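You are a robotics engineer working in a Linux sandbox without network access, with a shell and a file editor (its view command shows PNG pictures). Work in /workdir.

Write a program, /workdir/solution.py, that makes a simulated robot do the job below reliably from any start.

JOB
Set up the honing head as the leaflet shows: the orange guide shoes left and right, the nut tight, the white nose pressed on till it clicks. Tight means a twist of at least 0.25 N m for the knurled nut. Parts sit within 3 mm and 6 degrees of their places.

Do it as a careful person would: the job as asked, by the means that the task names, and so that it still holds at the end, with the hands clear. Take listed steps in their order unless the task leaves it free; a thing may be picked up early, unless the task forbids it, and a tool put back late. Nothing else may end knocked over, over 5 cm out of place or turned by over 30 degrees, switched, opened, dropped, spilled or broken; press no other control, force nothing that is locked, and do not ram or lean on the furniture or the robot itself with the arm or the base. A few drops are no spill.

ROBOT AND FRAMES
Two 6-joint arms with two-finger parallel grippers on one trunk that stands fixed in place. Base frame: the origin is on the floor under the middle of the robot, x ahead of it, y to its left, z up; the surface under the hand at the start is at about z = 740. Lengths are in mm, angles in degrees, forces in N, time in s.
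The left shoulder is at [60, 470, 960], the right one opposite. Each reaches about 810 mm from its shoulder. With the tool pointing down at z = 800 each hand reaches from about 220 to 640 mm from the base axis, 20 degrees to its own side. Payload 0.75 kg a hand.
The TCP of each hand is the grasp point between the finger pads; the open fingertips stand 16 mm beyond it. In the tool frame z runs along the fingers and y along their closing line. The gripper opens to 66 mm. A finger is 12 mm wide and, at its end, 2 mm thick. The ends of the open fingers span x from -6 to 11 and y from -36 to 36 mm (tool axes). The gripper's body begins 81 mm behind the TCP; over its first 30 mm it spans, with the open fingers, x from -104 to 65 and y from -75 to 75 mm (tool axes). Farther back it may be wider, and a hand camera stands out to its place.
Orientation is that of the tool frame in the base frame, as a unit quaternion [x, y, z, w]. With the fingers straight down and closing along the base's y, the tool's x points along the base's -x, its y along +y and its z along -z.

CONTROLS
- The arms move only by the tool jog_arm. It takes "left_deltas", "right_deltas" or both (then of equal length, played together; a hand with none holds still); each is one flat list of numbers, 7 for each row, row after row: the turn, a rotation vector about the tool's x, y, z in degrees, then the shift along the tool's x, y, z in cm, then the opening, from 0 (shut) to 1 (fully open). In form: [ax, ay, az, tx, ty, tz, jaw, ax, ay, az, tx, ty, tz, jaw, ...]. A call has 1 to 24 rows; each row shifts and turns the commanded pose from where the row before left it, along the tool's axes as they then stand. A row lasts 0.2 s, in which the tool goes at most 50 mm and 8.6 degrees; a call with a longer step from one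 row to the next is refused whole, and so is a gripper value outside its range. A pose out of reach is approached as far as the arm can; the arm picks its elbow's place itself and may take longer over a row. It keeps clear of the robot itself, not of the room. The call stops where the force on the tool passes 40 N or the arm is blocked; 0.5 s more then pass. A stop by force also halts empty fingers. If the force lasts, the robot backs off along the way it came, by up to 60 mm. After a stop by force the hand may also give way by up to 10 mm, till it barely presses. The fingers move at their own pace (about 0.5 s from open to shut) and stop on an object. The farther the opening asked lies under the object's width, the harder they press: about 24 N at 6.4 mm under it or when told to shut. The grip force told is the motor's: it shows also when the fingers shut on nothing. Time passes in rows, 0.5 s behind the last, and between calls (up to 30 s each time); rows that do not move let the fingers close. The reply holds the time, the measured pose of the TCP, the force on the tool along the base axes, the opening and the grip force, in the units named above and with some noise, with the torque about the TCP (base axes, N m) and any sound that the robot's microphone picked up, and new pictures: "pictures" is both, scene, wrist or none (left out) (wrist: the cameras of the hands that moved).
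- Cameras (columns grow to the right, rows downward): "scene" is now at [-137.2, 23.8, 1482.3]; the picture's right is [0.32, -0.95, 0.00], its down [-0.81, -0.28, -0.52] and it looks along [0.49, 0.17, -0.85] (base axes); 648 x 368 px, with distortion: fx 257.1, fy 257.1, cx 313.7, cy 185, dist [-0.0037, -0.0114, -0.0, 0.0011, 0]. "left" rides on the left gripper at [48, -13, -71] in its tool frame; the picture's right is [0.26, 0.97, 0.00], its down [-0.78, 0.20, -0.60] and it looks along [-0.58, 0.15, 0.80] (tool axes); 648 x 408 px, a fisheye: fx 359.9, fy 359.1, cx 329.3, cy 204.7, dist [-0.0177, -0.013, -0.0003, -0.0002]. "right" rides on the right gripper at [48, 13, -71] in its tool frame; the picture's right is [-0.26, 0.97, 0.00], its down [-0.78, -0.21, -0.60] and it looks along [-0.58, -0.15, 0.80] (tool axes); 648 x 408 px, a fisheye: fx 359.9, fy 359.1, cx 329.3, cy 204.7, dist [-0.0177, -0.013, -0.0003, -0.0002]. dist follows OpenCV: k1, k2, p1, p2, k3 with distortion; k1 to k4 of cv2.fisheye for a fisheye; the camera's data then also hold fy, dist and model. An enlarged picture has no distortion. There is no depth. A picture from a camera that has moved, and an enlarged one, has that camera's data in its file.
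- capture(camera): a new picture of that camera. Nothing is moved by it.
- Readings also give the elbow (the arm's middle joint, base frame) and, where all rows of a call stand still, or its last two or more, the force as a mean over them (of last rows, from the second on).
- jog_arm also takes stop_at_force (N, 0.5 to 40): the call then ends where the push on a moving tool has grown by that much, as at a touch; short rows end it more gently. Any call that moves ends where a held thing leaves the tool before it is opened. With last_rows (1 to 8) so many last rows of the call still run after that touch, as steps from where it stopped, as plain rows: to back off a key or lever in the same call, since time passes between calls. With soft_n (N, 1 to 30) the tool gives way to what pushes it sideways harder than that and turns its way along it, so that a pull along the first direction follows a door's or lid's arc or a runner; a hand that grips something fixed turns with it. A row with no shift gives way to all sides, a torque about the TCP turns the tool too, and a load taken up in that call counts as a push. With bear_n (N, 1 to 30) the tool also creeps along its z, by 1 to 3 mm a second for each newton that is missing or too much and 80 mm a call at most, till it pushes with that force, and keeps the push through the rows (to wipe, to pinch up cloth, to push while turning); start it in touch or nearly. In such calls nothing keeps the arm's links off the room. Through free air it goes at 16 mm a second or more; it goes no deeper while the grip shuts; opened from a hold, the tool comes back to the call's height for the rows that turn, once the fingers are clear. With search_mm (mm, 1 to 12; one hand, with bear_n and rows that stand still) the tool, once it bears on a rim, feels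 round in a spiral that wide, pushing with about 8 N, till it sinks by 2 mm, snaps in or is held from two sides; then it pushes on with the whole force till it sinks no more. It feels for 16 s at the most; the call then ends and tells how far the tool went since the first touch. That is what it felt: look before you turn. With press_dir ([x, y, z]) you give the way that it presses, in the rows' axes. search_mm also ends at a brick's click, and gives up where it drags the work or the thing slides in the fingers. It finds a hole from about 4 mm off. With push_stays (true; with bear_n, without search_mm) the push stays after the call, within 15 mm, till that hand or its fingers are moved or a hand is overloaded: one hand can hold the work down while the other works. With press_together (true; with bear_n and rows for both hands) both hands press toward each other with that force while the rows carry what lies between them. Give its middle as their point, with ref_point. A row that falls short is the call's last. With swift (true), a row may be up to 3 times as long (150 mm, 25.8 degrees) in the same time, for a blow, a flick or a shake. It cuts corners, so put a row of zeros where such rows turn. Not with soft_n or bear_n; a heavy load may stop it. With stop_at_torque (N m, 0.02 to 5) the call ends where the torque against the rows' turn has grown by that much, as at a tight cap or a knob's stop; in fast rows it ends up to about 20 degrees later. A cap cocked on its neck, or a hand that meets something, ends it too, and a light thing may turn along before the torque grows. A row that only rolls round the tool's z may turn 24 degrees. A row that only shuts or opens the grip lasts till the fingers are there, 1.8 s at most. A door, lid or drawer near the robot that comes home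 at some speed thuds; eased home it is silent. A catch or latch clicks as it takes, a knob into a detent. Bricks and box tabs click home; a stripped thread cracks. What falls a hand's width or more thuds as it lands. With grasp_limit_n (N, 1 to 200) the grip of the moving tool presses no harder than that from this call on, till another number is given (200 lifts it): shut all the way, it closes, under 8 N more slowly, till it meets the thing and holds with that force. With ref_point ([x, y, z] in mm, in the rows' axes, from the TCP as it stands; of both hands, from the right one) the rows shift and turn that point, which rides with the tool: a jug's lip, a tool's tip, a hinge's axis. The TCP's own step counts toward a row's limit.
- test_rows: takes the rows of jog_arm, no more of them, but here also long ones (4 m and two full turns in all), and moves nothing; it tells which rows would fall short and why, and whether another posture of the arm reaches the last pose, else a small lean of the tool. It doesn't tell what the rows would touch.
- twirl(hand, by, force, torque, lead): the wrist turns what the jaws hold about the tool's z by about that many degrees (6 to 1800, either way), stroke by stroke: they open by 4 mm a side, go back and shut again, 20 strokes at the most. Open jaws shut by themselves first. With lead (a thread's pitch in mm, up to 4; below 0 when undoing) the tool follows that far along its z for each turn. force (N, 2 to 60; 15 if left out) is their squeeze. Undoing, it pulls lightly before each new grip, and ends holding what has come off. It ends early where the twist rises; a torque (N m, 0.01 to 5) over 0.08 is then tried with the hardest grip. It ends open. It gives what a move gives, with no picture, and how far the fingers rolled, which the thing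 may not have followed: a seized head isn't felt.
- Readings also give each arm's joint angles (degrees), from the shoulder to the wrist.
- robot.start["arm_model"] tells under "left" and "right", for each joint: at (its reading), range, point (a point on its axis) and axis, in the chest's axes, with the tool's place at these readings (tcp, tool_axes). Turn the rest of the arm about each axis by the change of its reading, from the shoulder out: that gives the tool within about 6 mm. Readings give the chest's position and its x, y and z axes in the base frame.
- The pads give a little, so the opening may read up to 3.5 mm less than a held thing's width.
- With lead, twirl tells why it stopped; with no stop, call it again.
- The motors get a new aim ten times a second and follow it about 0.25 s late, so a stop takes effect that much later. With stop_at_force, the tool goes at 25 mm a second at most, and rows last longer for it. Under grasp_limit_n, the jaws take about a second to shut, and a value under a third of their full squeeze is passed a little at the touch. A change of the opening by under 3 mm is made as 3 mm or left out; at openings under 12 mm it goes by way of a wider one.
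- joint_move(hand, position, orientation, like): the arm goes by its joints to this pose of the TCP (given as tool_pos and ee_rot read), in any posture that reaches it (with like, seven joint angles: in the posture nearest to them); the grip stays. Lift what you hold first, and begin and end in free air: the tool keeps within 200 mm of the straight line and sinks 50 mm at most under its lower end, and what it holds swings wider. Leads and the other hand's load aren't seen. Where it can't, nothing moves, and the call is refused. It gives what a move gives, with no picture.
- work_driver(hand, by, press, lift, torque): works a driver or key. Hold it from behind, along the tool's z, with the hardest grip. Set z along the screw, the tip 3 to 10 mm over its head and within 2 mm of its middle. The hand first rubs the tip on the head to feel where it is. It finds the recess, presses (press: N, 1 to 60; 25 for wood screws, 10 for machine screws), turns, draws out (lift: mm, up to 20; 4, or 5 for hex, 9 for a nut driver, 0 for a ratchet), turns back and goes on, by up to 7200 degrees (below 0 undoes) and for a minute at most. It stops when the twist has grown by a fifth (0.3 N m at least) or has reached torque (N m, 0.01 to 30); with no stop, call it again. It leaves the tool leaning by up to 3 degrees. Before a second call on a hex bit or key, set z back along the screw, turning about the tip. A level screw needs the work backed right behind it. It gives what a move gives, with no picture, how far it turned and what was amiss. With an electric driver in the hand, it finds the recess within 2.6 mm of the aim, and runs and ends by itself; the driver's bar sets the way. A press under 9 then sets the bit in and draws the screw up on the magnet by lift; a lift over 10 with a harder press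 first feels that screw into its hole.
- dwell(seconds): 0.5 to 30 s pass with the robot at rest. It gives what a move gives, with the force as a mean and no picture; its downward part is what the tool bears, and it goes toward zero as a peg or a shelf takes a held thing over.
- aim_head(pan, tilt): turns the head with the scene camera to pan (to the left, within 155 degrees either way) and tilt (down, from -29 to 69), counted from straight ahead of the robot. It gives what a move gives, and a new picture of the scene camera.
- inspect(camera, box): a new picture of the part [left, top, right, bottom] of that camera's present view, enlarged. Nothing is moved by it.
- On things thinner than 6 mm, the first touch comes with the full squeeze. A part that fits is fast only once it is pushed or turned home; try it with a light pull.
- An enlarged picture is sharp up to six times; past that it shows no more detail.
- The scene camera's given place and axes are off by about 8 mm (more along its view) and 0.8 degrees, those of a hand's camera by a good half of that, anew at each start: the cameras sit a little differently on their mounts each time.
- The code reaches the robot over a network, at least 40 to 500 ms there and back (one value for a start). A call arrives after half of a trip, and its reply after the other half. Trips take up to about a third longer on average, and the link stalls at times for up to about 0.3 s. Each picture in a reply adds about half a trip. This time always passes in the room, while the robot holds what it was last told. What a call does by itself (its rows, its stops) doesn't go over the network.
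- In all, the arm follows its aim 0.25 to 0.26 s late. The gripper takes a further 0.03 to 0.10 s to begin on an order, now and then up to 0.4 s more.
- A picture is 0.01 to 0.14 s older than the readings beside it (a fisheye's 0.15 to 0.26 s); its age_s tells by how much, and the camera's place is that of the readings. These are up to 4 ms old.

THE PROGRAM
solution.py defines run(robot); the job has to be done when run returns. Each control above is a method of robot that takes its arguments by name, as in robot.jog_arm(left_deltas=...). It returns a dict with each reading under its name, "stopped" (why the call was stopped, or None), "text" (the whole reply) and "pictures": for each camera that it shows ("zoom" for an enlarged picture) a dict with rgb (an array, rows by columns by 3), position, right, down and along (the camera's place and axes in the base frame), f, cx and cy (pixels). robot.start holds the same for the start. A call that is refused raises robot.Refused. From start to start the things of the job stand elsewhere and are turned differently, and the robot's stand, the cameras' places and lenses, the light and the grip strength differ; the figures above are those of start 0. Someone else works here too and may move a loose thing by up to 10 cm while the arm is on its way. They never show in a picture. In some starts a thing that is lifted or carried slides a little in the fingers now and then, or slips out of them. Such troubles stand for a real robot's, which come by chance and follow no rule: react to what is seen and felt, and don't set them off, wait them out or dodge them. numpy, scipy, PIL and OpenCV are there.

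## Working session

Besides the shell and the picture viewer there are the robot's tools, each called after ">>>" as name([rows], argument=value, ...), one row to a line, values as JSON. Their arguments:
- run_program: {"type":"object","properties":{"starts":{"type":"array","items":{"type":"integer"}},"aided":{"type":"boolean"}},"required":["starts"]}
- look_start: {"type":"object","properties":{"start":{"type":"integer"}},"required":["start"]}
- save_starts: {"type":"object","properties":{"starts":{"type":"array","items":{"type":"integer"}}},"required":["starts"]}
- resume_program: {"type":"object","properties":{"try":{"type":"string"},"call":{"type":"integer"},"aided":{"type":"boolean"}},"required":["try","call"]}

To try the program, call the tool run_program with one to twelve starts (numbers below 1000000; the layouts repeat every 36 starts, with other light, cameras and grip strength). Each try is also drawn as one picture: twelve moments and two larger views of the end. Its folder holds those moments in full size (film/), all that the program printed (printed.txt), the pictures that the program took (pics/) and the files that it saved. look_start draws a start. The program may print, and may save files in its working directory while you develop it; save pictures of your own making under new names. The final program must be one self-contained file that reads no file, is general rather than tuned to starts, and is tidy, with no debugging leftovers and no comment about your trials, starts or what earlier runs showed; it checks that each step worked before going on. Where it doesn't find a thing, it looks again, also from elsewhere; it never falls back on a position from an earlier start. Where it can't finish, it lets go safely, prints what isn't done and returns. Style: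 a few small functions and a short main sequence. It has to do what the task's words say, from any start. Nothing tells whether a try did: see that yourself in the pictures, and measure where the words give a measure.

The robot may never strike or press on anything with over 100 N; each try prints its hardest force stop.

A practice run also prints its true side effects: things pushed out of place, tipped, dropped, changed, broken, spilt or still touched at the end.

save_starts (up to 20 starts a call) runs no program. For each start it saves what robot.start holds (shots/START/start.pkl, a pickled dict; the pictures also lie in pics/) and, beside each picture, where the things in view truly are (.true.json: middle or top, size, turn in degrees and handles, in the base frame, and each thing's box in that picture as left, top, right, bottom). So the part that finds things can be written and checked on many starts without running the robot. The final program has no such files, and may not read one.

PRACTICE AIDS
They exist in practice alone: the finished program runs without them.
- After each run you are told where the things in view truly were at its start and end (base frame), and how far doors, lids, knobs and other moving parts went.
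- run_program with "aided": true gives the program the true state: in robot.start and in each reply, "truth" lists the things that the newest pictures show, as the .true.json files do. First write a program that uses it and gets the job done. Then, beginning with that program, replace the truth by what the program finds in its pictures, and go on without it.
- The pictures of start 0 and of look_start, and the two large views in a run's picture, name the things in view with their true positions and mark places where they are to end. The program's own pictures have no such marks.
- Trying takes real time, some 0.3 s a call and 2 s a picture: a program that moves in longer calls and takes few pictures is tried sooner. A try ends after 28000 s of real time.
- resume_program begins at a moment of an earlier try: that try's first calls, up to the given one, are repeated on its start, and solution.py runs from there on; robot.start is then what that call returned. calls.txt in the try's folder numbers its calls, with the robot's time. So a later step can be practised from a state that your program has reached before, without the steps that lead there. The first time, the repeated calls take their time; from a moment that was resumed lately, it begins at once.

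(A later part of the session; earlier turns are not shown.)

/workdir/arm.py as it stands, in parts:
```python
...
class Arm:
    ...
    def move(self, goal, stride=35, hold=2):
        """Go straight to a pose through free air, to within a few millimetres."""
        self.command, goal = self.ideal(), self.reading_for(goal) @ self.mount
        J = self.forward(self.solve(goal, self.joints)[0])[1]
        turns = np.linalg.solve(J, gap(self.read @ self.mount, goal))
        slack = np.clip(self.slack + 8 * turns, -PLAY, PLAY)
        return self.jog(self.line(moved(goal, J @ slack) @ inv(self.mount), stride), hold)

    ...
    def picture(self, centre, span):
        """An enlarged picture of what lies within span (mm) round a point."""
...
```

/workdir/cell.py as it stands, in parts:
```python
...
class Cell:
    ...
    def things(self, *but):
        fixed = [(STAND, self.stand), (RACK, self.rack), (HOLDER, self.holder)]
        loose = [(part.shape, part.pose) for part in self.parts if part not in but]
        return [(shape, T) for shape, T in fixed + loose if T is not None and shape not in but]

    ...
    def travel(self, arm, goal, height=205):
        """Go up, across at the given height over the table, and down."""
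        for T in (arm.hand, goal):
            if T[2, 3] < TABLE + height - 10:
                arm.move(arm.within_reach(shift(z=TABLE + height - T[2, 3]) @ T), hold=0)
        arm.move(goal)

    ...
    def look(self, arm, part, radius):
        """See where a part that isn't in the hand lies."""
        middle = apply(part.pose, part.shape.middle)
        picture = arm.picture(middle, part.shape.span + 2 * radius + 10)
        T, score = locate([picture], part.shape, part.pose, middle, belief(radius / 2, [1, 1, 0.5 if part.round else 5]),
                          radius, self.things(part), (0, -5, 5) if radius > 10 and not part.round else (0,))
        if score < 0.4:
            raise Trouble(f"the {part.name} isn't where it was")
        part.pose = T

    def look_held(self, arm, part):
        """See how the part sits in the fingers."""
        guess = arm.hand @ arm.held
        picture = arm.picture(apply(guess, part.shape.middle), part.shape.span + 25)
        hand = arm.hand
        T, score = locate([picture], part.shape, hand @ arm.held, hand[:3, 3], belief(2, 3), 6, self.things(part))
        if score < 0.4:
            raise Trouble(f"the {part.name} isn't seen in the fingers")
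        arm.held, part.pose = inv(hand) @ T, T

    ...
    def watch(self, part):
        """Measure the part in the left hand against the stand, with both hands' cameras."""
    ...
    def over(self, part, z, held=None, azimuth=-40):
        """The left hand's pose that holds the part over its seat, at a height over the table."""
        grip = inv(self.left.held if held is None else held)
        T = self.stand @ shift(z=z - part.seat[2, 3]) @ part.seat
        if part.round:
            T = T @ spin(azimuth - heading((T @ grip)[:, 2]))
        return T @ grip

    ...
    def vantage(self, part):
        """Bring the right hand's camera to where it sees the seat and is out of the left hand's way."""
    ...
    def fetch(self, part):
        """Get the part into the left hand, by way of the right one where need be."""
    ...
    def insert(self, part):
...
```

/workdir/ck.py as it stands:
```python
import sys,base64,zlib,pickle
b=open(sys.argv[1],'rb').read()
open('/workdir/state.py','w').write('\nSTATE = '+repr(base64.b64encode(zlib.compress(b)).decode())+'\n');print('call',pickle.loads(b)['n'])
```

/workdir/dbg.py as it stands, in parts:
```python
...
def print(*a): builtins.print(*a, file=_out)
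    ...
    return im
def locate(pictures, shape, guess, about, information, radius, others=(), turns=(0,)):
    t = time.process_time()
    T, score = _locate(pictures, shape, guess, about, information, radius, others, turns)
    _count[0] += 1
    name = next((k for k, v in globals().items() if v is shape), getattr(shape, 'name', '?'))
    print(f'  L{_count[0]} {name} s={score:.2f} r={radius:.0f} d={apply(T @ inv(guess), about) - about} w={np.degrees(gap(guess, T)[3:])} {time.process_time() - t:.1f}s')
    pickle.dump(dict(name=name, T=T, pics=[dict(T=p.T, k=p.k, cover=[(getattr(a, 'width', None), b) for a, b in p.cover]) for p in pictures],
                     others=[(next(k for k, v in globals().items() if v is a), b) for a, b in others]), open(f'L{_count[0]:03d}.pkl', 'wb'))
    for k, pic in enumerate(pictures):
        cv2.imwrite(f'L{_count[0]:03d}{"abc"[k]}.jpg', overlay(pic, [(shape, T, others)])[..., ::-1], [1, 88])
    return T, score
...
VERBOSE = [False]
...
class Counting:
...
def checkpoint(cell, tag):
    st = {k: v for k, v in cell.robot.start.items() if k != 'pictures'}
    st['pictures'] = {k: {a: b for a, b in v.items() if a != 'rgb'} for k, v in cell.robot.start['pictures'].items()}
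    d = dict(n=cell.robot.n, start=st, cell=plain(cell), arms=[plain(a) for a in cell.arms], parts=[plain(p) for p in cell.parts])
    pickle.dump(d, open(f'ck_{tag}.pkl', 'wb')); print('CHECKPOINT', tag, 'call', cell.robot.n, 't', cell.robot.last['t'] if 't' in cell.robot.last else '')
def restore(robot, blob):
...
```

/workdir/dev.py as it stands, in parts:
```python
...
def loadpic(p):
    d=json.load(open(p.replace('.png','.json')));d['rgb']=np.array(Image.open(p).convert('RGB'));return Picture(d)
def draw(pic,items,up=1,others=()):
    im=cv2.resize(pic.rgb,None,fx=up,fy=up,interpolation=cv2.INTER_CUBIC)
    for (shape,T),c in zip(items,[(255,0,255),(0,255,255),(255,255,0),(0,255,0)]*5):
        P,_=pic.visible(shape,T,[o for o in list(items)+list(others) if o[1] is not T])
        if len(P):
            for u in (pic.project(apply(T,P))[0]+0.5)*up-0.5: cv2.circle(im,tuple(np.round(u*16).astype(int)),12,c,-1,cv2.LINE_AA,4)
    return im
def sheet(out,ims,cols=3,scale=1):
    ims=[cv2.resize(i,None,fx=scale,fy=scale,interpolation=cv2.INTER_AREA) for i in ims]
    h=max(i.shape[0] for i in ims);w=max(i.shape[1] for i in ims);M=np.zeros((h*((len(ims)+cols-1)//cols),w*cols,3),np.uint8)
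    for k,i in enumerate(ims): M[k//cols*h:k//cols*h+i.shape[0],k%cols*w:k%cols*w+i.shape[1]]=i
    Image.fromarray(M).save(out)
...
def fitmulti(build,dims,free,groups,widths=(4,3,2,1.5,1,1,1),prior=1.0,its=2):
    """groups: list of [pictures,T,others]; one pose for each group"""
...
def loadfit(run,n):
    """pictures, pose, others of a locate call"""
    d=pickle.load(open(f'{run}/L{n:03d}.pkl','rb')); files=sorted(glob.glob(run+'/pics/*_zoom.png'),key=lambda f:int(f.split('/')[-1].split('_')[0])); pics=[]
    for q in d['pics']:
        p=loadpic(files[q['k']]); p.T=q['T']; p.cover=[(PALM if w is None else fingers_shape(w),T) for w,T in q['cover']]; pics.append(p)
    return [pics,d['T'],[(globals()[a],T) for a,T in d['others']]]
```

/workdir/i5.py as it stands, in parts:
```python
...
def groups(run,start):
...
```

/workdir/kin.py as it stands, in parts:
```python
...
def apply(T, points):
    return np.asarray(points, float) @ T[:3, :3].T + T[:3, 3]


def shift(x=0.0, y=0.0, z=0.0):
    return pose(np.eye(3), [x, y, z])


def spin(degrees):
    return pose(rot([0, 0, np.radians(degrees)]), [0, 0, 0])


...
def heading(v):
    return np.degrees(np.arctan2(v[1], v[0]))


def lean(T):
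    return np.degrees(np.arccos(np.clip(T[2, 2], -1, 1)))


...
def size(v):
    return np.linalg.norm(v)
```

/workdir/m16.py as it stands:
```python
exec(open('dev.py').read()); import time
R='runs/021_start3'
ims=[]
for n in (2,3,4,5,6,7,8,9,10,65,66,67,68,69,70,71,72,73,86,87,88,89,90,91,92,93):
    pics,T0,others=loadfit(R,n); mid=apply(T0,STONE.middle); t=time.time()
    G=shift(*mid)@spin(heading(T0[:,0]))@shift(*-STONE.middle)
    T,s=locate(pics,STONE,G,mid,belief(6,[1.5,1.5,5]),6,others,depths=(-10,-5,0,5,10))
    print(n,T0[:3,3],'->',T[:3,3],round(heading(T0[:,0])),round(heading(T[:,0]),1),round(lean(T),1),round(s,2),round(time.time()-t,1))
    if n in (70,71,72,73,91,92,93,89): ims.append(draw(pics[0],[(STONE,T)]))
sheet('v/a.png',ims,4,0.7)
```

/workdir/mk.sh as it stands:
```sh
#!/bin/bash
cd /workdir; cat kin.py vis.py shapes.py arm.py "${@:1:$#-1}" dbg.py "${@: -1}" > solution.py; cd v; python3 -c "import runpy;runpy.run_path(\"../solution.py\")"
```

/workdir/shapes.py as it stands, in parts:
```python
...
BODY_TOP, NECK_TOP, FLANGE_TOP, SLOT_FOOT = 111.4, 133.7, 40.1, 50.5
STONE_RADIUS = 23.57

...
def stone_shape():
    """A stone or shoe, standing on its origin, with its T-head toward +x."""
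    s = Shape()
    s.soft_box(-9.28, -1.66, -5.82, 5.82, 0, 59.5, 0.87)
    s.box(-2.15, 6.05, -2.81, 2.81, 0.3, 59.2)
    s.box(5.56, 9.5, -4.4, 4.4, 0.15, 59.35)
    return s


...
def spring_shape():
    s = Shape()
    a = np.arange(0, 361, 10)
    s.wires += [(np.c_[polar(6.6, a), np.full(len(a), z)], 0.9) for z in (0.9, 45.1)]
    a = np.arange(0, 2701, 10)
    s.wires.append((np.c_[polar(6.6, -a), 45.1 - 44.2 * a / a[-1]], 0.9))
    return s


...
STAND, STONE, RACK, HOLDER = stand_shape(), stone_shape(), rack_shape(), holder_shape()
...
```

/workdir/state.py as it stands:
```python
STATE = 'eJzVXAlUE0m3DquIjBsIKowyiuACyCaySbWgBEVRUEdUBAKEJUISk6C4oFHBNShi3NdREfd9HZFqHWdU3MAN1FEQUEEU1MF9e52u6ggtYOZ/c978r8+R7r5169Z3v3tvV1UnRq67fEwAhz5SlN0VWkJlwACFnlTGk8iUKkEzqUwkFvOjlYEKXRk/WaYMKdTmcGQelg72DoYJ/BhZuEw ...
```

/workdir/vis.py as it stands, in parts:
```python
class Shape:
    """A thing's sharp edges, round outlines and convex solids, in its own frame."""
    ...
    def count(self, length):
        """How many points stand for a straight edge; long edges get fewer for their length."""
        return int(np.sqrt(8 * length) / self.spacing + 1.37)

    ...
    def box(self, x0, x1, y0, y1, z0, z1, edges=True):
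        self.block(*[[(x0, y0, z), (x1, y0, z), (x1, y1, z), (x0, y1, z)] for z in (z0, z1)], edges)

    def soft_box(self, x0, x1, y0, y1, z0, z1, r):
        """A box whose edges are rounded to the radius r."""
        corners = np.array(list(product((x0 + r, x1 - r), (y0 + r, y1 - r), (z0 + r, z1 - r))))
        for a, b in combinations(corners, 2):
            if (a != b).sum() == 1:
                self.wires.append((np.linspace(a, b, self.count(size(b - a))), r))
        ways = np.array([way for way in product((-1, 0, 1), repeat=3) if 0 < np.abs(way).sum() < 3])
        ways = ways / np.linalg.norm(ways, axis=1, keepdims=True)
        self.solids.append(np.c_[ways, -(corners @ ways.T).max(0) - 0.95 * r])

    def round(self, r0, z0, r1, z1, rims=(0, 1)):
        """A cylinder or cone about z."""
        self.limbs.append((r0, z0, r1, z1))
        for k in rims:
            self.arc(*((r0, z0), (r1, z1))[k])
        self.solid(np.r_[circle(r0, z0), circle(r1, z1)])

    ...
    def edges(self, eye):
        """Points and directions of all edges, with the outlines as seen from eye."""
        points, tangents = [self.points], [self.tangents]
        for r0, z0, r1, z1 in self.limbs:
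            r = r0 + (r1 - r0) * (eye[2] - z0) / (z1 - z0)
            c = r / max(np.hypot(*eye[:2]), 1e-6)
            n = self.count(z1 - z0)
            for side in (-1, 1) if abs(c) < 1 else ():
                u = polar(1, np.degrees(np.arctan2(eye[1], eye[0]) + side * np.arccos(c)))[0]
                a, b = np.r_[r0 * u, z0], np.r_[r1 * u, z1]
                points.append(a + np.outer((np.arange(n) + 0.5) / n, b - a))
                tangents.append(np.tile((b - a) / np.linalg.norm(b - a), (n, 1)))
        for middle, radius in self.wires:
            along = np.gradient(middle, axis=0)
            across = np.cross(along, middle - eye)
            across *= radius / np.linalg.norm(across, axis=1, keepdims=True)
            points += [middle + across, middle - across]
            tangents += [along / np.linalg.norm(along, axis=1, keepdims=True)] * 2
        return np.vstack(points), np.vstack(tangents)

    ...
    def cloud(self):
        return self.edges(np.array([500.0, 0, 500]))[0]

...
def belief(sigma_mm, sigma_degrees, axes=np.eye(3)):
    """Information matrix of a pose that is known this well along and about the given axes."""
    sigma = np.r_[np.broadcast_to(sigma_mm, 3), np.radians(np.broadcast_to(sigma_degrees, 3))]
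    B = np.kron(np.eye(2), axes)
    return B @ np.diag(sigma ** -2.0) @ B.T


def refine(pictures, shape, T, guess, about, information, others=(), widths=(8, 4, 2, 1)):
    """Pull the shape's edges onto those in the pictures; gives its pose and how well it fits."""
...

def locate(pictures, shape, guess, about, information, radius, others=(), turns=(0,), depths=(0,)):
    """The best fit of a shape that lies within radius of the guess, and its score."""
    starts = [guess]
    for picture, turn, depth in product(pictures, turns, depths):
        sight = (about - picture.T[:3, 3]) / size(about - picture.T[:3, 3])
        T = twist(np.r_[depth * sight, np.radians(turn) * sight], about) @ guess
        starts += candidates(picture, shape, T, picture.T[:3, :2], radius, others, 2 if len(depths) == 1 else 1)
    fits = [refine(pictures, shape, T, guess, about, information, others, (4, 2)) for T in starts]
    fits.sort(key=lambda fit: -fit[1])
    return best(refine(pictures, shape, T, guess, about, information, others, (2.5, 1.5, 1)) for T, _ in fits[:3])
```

View /workdir/v/a.png

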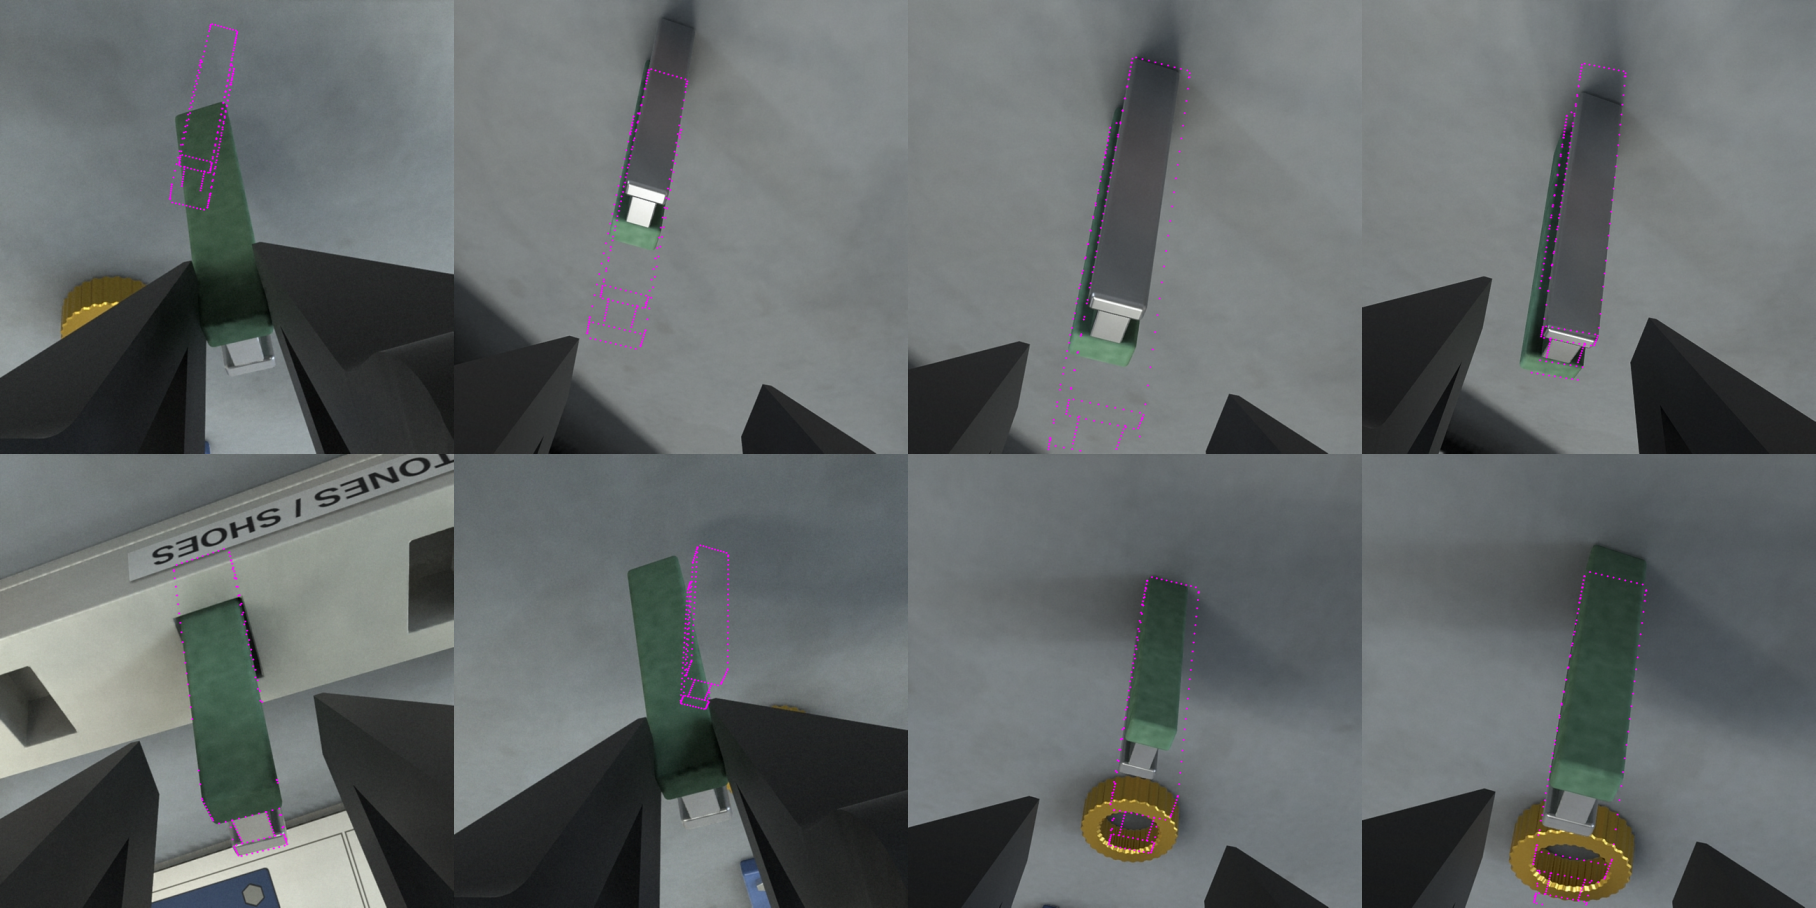

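```bash
cd /workdir; python3 - <<'EOF'
s=open('dev.py').read()
s=s.replace("p=loadpic(files[q['k']]);","p=loadpic(files[q['k']+1]) if 'h' not in q else next(p for p in (loadpic(f) for f in files[q['k']:q['k']+3]) if int(p.rgb.sum())==q['h']);")
open('dev.py','w').write(s)
s=open('dbg.py').read()
s=s.replace("k=p.k,","k=p.k, h=int(p.rgb.sum()),").replace("turns=(0,)):","turns=(0,), depths=(0,)):").replace("others, turns)","others, turns, depths)")
open('dbg.py','w').write(s)
EOF
python3 m16.py
```

```text
2 [ 566.31 -324.    748.22] -> [ 566.06 -324.03  748.33] 0 -0.1 0.9 0.78 0.3
3 [ 566.   -323.94  748.1 ] -> [ 566.23 -323.87  748.22] -2 -1.3 1.1 0.77 0.3
4 [ 567.2  -323.91  747.09] -> [ 567.13 -323.85  747.18] -2 -1.6 1.5 0.82 0.3
5 [ 568.97 -324.38  821.27] -> [ 570.63 -324.46  821.13] -3 -2.6 1.1 0.79 0.3
6 [319.31 -18.05 763.76] -> [319.11 -17.93 763.36] 136 136.1 1.2 0.84 0.3
7 [311.82   0.93 742.3 ] -> [311.75   0.89 742.13] 135 134.6 0.5 0.87 0.3
8 [311.75  -0.07 742.34] -> [311.77  -0.07 742.34] 135 135.0 0.3 0.82 0.3
9 [311.57  -0.71 742.38] -> [311.6   -0.71 742.4 ] 135 135.0 0.2 0.78 0.3
10 [313.18  -1.6  789.22] -> [313.19  -1.61 789.2 ] 135 135.2 0.8 0.82 0.3
65 [ 568.25 -143.87  749.42] -> [ 566.31 -143.93  748.96] 0 -0.1 2.0 0.74 0.3
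66 [ 567.9  -143.61  748.04] -> [ 567.2  -143.61  748.2 ] -1 -0.9 1.7 0.81 0.3
67 [ 568.46 -144.01  747.47] -> [ 568.35 -143.95  747.59] -2 -1.7 1.3 0.83 0.3
68 [ 570.13 -143.86  824.74] -> [ 570.14 -143.83  824.73] -1 -0.7 1.2 0.79 0.3
69 [323.36 -19.25 761.18] -> [323.48 -19.1  760.77] 45 45.5 0.8 0.83 0.3
70 [323.05  -6.37 745.65] -> [322.7   -6.71 744.86] 44 43.5 0.7 0.75 0.3
71 [327.9   -0.43 751.03] -> [328.36  -0.01 748.45] 47 46.9 2.1 0.63 0.3
72 [326.9   -1.71 749.45] -> [327.34  -1.12 746.04] 54 53.5 1.5 0.59 0.3
73 [325.89   0.36 789.96] -> [325.91   0.43 789.97] 54 53.6 2.3 0.64 0.3
86 [ 566.87 -234.14  748.4 ] -> [ 565.95 -234.19  748.61] 0 -0.1 1.2 0.76 0.3
87 [ 566.34 -234.26  747.68] -> [ 566.08 -234.23  747.64] -2 -1.4 1.8 0.8 0.3
88 [ 566.87 -233.81  747.39] -> [ 566.88 -233.77  747.48] -3 -1.9 1.3 0.79 0.3
89 [ 567.97 -233.72  824.05] -> [ 567.84 -233.7   824.32] -2 -1.7 1.8 0.76 0.3
90 [326.1  -22.16 763.41] -> [326.13 -22.08 763.36] -1 -0.7 0.4 0.79 0.3
91 [319.41 -13.13 746.33] -> [321.29 -12.72 743.16] 1 0.5 1.1 0.71 0.3
92 [318.98 -11.96 746.7 ] -> [320.63 -12.13 744.06] 5 0.8 1.7 0.67 0.3
93 [318.29 -12.49 746.41] -> [320.93 -11.84 742.46] 3 0.6 1.3 0.69 0.3
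```

View /workdir/v/a.png

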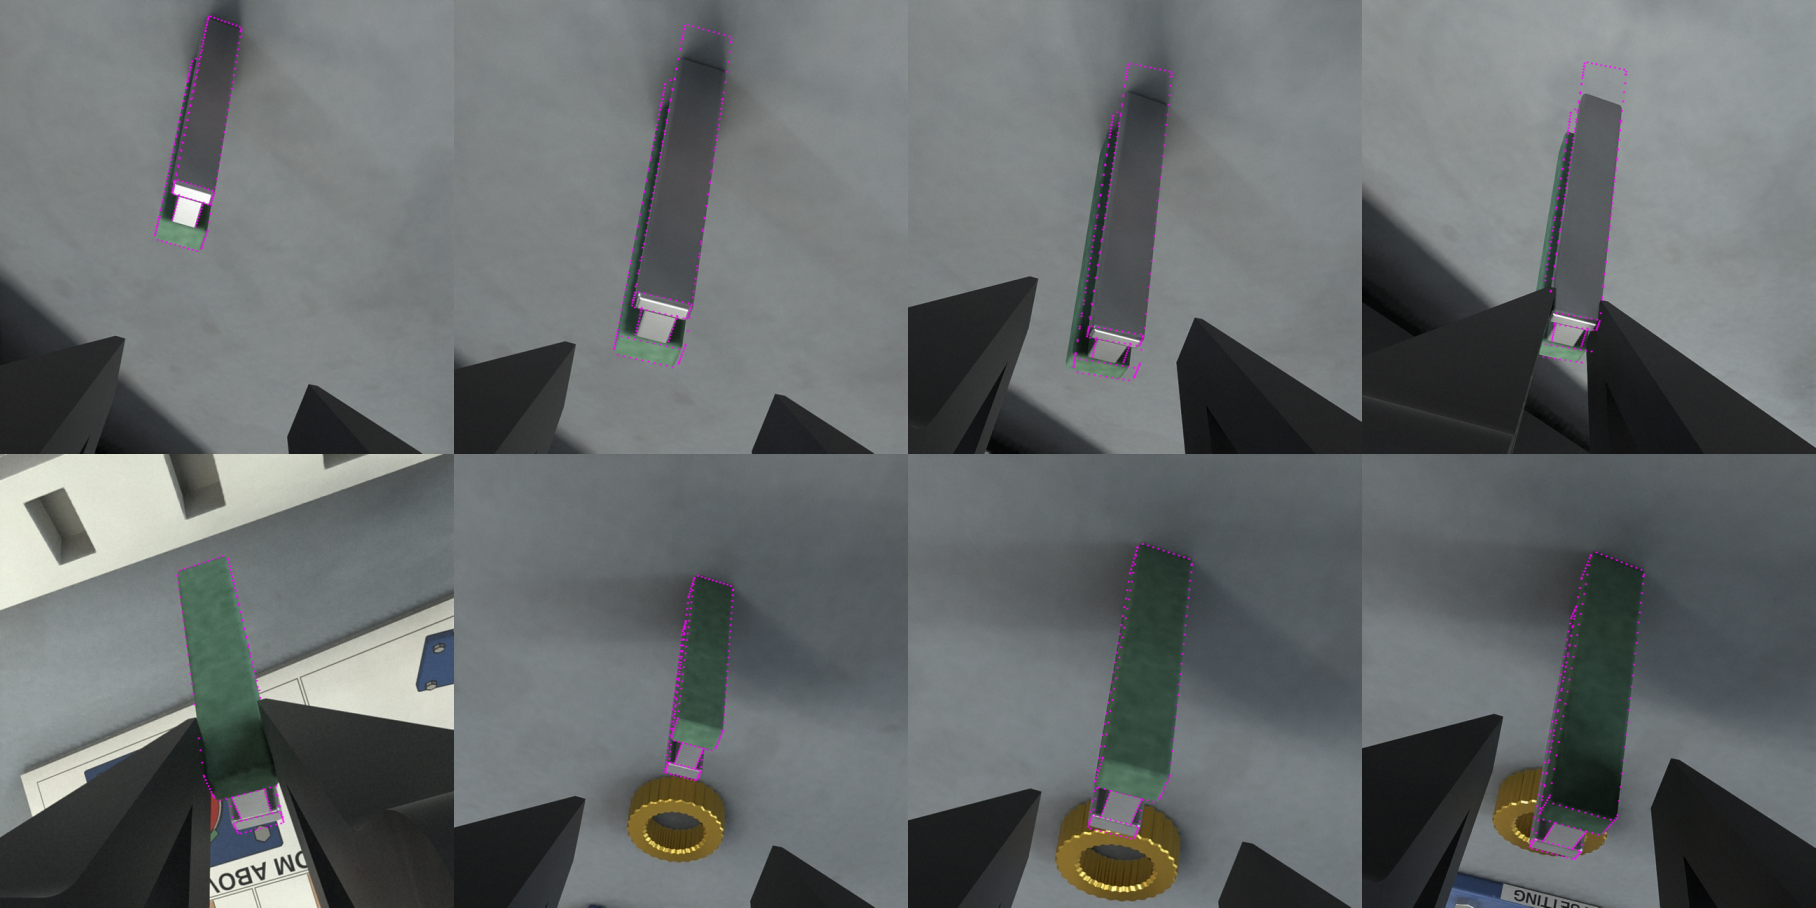

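```bash
cd /workdir; python3 - <<'EOF'
s=open('/workdir/vis.py').read()
s=s.replace("self.wires.append((np.linspace(a, b, self.count(size(b - a))), r))","""outward = np.sign(a - corners.mean(0)) * (a == b)
                self.wires.append((np.linspace(a, b, self.count(size(b - a))), r, outward))""")
i=s.index("        for middle, radius in self.wires");j=s.index("        return np.vstack(points), np.vstack(tangents)")
s=s[:i]+'''        for middle, radius, outward in self.wires:
            along = unit(np.gradient(middle, axis=0))
            across = unit(np.cross(along, middle - eye))
            for way in (across, -across):
                keep = (way * outward > -1e-3).all(1)
                points.append((middle + radius * way)[keep])
                tangents.append(along[keep])
'''+s[j:]
s=s.replace("""        self.solids.append(np.c_[ways, -(corners @ ways.T).max(0) - 0.95 * r])""","""        self.solids.append(np.c_[ways, -(corners @ ways.T).max(0) - 0.95 * r])""")
s=s.replace("""        ways = np.array([way for way in product((-1, 0, 1), repeat=3) if 0 < np.abs(way).sum() < 3])
        ways = ways / np.linalg.norm(ways, axis=1, keepdims=True)
""","""        ways = unit(np.array([way for way in product((-1, 0, 1), repeat=3) if 0 < np.abs(way).sum() < 3]))
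""")
s=s.replace("sight = (about - picture.T[:3, 3]) / size(about - picture.T[:3, 3])","sight = unit(about - picture.T[:3, 3])")
s=s.replace("""        return self.edges(np.array([500.0, 0, 500]))[0]""","""        return np.vstack([self.edges(np.array([500.0, 200, 500]))[0], *[wire[0] for wire in self.wires]])""")
open('/workdir/vis.py','w').write(s)
s=open('/workdir/kin.py').read()
s+='''

def unit(v):
    return v / np.maximum(np.linalg.norm(v, axis=-1, keepdims=True), 1e-9)
'''
open('/workdir/kin.py','w').write(s)
s=open('/workdir/shapes.py').read()
s=s.replace("z)], 0.9) for z","z)], 0.9, 0) for z").replace("a / a[-1]], 0.9))","a / a[-1]], 0.9, 0))")
open('/workdir/shapes.py','w').write(s)
EOF
grep -n "joint" -B1 runs/021_start3/log.txt | grep STONE | cut -c1-30 | tr '\n' ' '
cat > m17.py <<'EOF'
exec(open('dev.py').read()); import time
R='runs/021_start3'
def build(x0,x1,x2,x3,b,w,h,r1,r2,zw,zh,top):
    s=Shape(); s.soft_box(x0,x1,-b,b,0,top,r1); s.box(x1-0.5,x2+0.5,-w,w,zw,top-zw); s.soft_box(x2,x3,-h,h,zh,top-zh,r2); return s
dims=dict(x0=-9.3,x1=-1.7,x2=5.45,x3=9.6,b=5.85,w=2.85,h=4.8,r1=0.87,r2=0.7,zw=0.1,zh=0.1,top=59.6)
S=build(**dims); groups=[]
for n in (16,21,37,42,58,63,79,84,6,7,8,9,10,69,70,71,72,73,90,91,92,93):
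    pics,T0,others=loadfit(R,n); mid=apply(T0,STONE.middle); t=time.time()
    G=shift(*mid)@spin(heading(T0[:,0])-(6 if n in (72,73) else 0))@shift(*-STONE.middle)
    T,s=locate(pics,S,G,mid,belief(6,[1.5,1.5,5]),8,others,depths=(-12,-6,0,6,12))
    print(n,len(pics),T0[:3,3],'->',T[:3,3],round(heading(T0[:,0])),round(heading(T[:,0]),1),round(lean(T),1),round(s,2),round(time.time()-t,1))
    groups.append([pics,T,others[:1] if len(pics)>1 else []])
dims=fitmulti(build,dims,[k for k in dims if k!='x3'],groups,widths=(2,1.5,1,1))
S=build(**dims)
for g in groups:
    print(g[1][:3,3],round(lean(g[1]),1),[ (refine([p],S,g[1],g[1],g[1][:3,3],belief(5,2),g[2],(2,1,1))[0][:3,3]-g[1][:3,3]) for p in g[0] if len(g[0])>1])
sheet('v/a.png',[draw(p,[(S,g[1])],1,g[2]) for g in (groups[3],groups[7],groups[15],groups[17],groups[18],groups[21]) for p in g[0]],4,0.7)
EOF
python3 m17.py
```

```text
91-  L16 STONE s=0.81 r=4 d=[- 100-  L21 STONE s=0.82 r=4 d=[ 223-  L37 STONE s=0.83 r=4 d=[ 232-  L42 STONE s=0.84 r=4 d=[ 349-  L58 STONE s=0.77 r=4 d=[ 358-  L63 STONE s=0.73 r=4 d=[ 469-  L79 STONE s=0.57 r=4 d=[ 478-  L84 STONE s=0.56 r=4 d=[ 16 2 [545.01  59.86 885.41] -> [545.    59.92 885.45] -91 -92.0 0.4 0.83 0.8
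21 2 [543.89  62.77 858.4 ] -> [543.82  62.87 858.47] -90 -91.3 0.6 0.84 0.8
37 2 [542.01  13.97 878.51] -> [542.13  14.05 878.5 ] 90 89.1 0.9 0.81 0.8
42 2 [543.21  12.45 858.32] -> [543.31  12.52 858.3 ] 90 89.7 0.1 0.82 0.8
58 2 [568.8   53.29 879.34] -> [568.92  53.4  879.21] -148 -148.6 0.5 0.81 0.8
63 2 [564.34  49.98 859.07] -> [564.46  50.11 859.  ] -150 -151.5 0.2 0.78 0.9
79 2 [559.84  23.56 878.78] -> [566.94  18.85 874.66] 149 140.4 1.4 0.83 0.8
84 2 [569.94  29.67 860.32] -> [577.49  24.97 856.16] 150 141.0 0.8 0.79 0.8
6 1 [319.31 -18.05 763.76] -> [318.9  -17.72 762.92] 136 136.8 0.9 0.92 0.4
7 1 [311.82   0.93 742.3 ] -> [311.35   0.56 741.42] 135 134.1 0.3 0.89 0.4
8 1 [311.75  -0.07 742.34] -> [311.47  -0.58 741.65] 135 134.2 0.3 0.81 0.3
9 1 [311.57  -0.71 742.38] -> [311.45  -1.08 742.01] 135 134.2 0.1 0.83 0.4
10 1 [313.18  -1.6  789.22] -> [312.98  -2.05 788.7 ] 135 134.2 0.8 0.86 0.3
69 1 [323.36 -19.25 761.18] -> [323.79 -18.86 760.09] 45 45.6 1.4 0.89 0.3
70 1 [323.05  -6.37 745.65] -> [322.08  -7.2  743.21] 44 44.3 0.1 0.86 0.3
71 1 [327.9   -0.43 751.03] -> [321.76  -7.57 742.76] 47 44.3 0.1 0.85 0.4
72 1 [326.9   -1.71 749.45] -> [321.52  -8.31 741.91] 54 44.5 0.0 0.87 0.4
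73 1 [325.89   0.36 789.96] -> [319.04  -8.13 785.31] 54 44.7 0.6 0.88 0.4
90 1 [326.1  -22.16 763.41] -> [326.93 -22.09 761.77] -1 0.1 1.5 0.86 0.4
91 1 [319.41 -13.13 746.33] -> [322.06 -12.36 741.87] 1 0.9 0.6 0.77 0.3
92 1 [318.98 -11.96 746.7 ] -> [321.2  -12.   743.14] 5 1.0 1.3 0.83 0.3
93 1 [318.29 -12.49 746.41] -> [321.07 -11.72 742.28] 3 1.0 1.1 0.81 0.3
{'x0': -9.09, 'x1': -1.74, 'x2': 5.45, 'x3': 9.6, 'b': 5.88, 'w': 2.85, 'h': 4.86, 'r1': 0.88, 'r2': 0.79, 'zw': 0.34, 'zh': 0.07, 'top': 59.37} [0.87 0.89 0.93 0.9  0.85 0.91 0.86 0.91 0.85 0.84 0.82 0.87 0.82 0.91 0.8  0.9  0.9  0.92 0.86 0.89 0.93 0.9  0.85 0.89 0.89 0.91 0.86 0.77 0.83 0.83]
[544.9   59.89 885.6 ] 0.6 [array([-0.12, -0.56,  0.24]), array([ 0.26,  0.08, -0.39])]
[543.69  62.86 858.64] 0.3 [array([-0.01, -0.14,  0.  ]), array([ 0.22,  0.05, -0.38])]
[542.09  13.87 878.58] 1.0 [array([ 0.06, -0.37,  0.77]), array([-0.2 , -0.07,  0.16])]
[543.28  12.33 858.41] 0.2 [array([ 0.02, -0.25,  0.52]), array([-0.27, -0.07,  0.22])]
[568.86  53.42 879.42] 0.5 [array([-0.17, -0.29,  0.2 ]), array([ 0.05, -0.02, -0.04])]
[564.44  50.11 859.27] 0.2 [array([ 0.05, -0.06,  0.12]), array([ 0.06, -0.11, -0.29])]
[566.93  18.79 874.73] 1.2 [array([-0.2 , -0.1 ,  0.22]), array([-0.15,  0.11,  0.46])]
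[577.41  24.95 856.24] 0.4 [array([ 0.63,  0.64, -0.8 ]), array([-0.29,  0.16,  0.43])]
[319.02 -17.83 762.72] 0.1 []
[312.02   1.05 742.79] 0.3 []
[311.86  -0.1  742.46] 0.4 []
[311.76  -0.68 742.65] 0.2 []
[313.26  -1.7  789.23] 0.7 []
[323.5  -19.24 760.54] 1.5 []
[322.35  -6.95 743.81] 0.1 []
[321.97  -7.35 743.18] 0.1 []
[321.69  -8.07 742.25] 0.4 []
[319.22  -7.88 785.71] 0.5 []
[326.43 -22.14 762.29] 1.6 []
[321.31 -12.45 742.77] 0.5 []
[320.84 -12.   743.32] 1.0 []
[320.6  -11.75 742.58] 0.8 []
```

View /workdir/v/a.png

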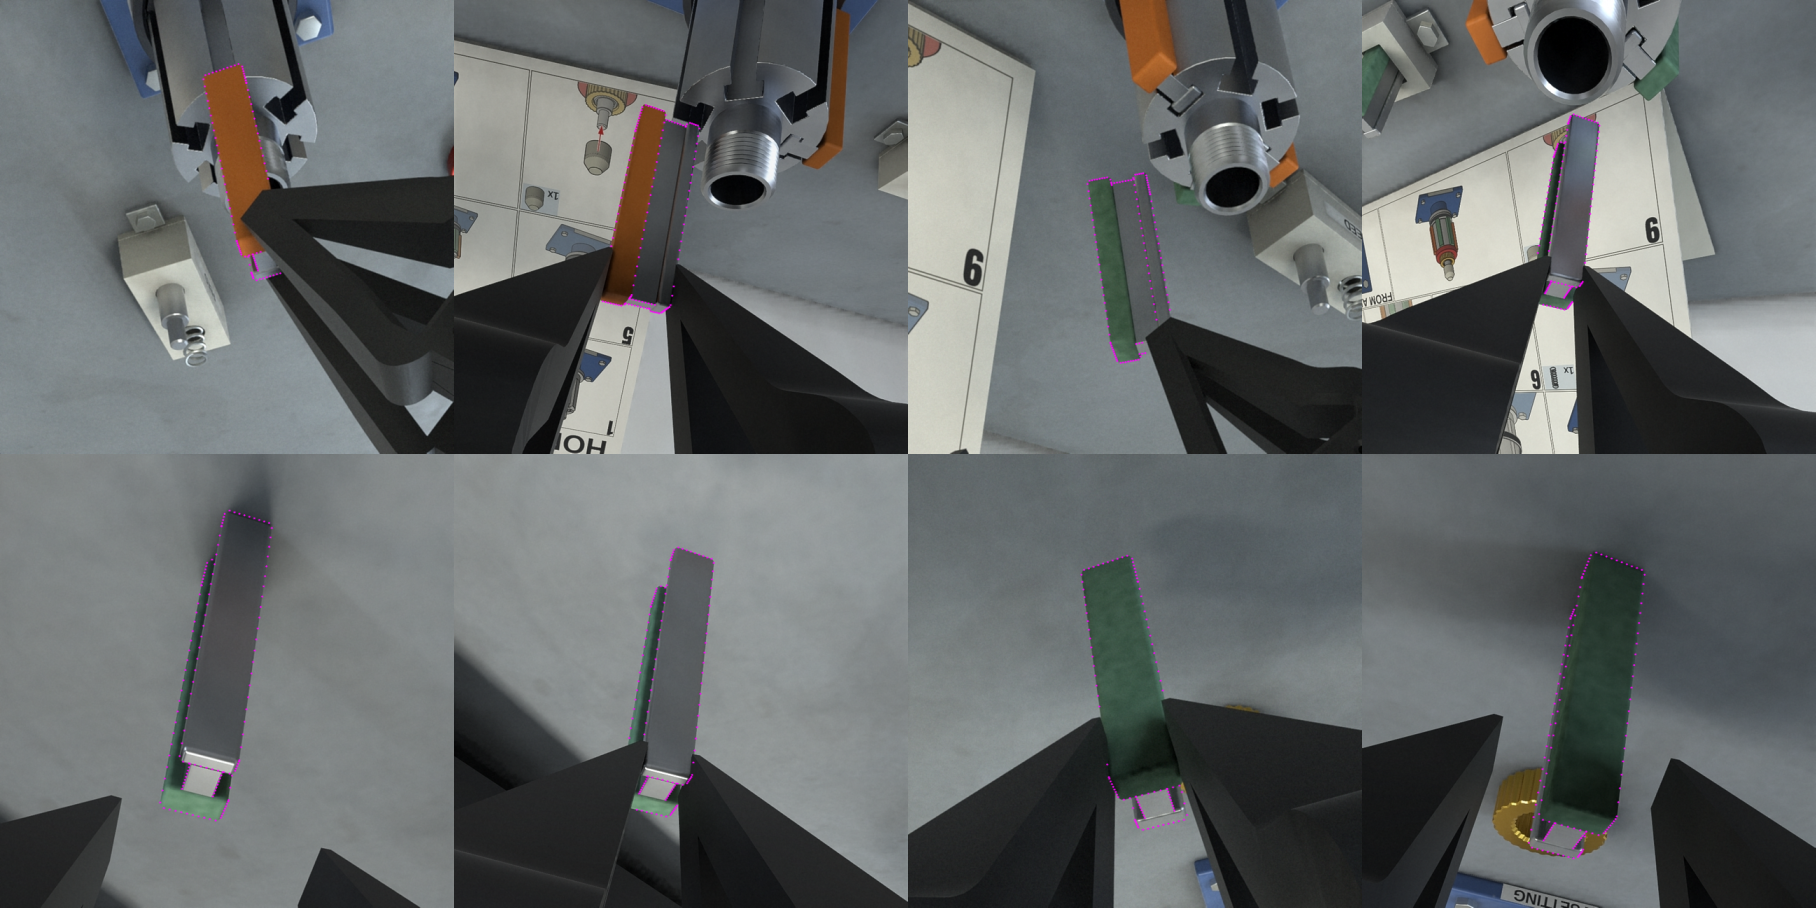

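```bash
cd /workdir; python3 - <<'EOF'
s=open('/workdir/shapes.py').read()
s=s.replace("""    s.soft_box(-9.28, -1.66, -5.82, 5.82, 0, 59.5, 0.87)
    s.box(-2.15, 6.05, -2.81, 2.81, 0.3, 59.2)
    s.box(5.56, 9.5, -4.4, 4.4, 0.15, 59.35)
""","""    s.soft_box(-9.1, -1.74, -5.88, 5.88, 0, 59.4, 0.88)
    s.box(-2.25, 5.95, -2.85, 2.85, 0.3, 59.1)
    s.soft_box(5.45, 9.6, -4.86, 4.86, 0.05, 59.35, 0.8)
""").replace("STONE_RADIUS = 23.57","STONE_RADIUS = 23.6")
open('/workdir/shapes.py','w').write(s)
s=open('/workdir/cell.py').read()
s=s.replace("""radius, self.things(part), (0, -5, 5) if radius > 10 and not part.round else (0,))""","""radius, self.things(part), depths=(-radius / 2, 0, radius / 2))""")
s=s.replace("""hand[:3, 3], belief(2, 3), 6, self.things(part))""","""hand[:3, 3], belief(3, 3), 6, self.things(part), depths=(-4, 0, 4))""")
open('/workdir/cell.py','w').write(s)
EOF
python3 ck.py runs/021_start3/ck_done3.pkl
cat > e14.py <<'EOF'


def run(robot):
    robot = Counting(robot)
    cell = restore(robot, STATE); L, R = cell.arms
    VERBOSE[0] = True
    for k in (7, 8, 9, 10):
        part = cell.parts[k]
        cell.fetch(part)
        cell.travel(L, cell.over(part, max(146, part.entry + 22) if k < 9 else 185), 205 if k < 9 else 215)
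        cell.vantage(part)
        checkpoint(cell, f'hover{k}')
        if k == 10: cell.watch(part); break
        if k == 9: cell.watch(part); L.move(cell.over(part, part.entry + 20))
        cell.insert(part)
        R.picture(apply(cell.stand, [0, 0, 130]), 100)
        L.picture(apply(cell.stand, [0, 0, 130]), 100)
        checkpoint(cell, f'done{k}')
EOF
./mk.sh cell.py state.py e14.py
```

```text
call 352
```

>>> resume_program(try="021_start3", call=352)

```text
start 3: the program ran to its end; ended at 802 s after 233 calls; force stops 0; side effects: hh nut is still touched; picture: runs/022_start3/film.png
truly, at the start (base frame, mm): lower keeper ring middle [546.0, 192.0, 745.0], turned -122.0 degrees; honing stone middle [580.0, -88.0, 774.0], turned 180.0 degrees; honing stone middle [580.0, -133.0, 774.0], turned 180.0 degrees; honing stone middle [580.0, -178.0, 774.0], turned 180.0 degrees; honing stone middle [580.0, -223.0, 774.0], turned 180.0 degrees; guide shoe middle [580.0, -268.0, 774.0], turned 180.0 degrees; guide shoe middle [580.0, -313.0, 774.0], turned 180.0 degrees; return spring middle [620.0, 262.0, 767.0], turned -90.0 degrees; feed cone middle [620.0, 218.0, 775.0], turned -90.0 degrees; upper keeper ring middle [423.0, 218.0, 745.0], turned -77.0 degrees; knurled nut middle [418.0, 13.0, 746.0], turned -89.0 degrees; pilot nose middle [420.0, -183.0, 753.0], turned -93.0 degrees
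truly, at the end (base frame, mm): lower keeper ring middle [550.0, 50.0, 785.0], turned -162.0 degrees; honing stone middle [580.0, -88.0, 774.0], turned 180.0 degrees; honing stone middle [580.0, -133.0, 774.0], turned 180.0 degrees; honing stone middle [587.0, 62.0, 870.0], turned 27.0 degrees; honing stone middle [580.0, -223.0, 774.0], turned 180.0 degrees; guide shoe middle [550.0, 26.0, 820.0], turned -90.0 degrees; guide shoe middle [550.0, 74.0, 820.0], turned 90.0 degrees; return spring middle [551.0, 50.0, 813.0], turned -75.0 degrees; feed cone middle [550.0, 50.0, 867.0], turned -89.0 degrees; upper keeper ring middle [550.0, 50.0, 870.0], turned -30.0 degrees; knurled nut middle [547.0, 45.0, 931.0], turned -106.0 degrees; pilot nose middle [420.0, -183.0, 753.0], turned -93.0 degrees; leaflet middle [763.0, -141.0, 873.0], turned -82.0 degrees
```

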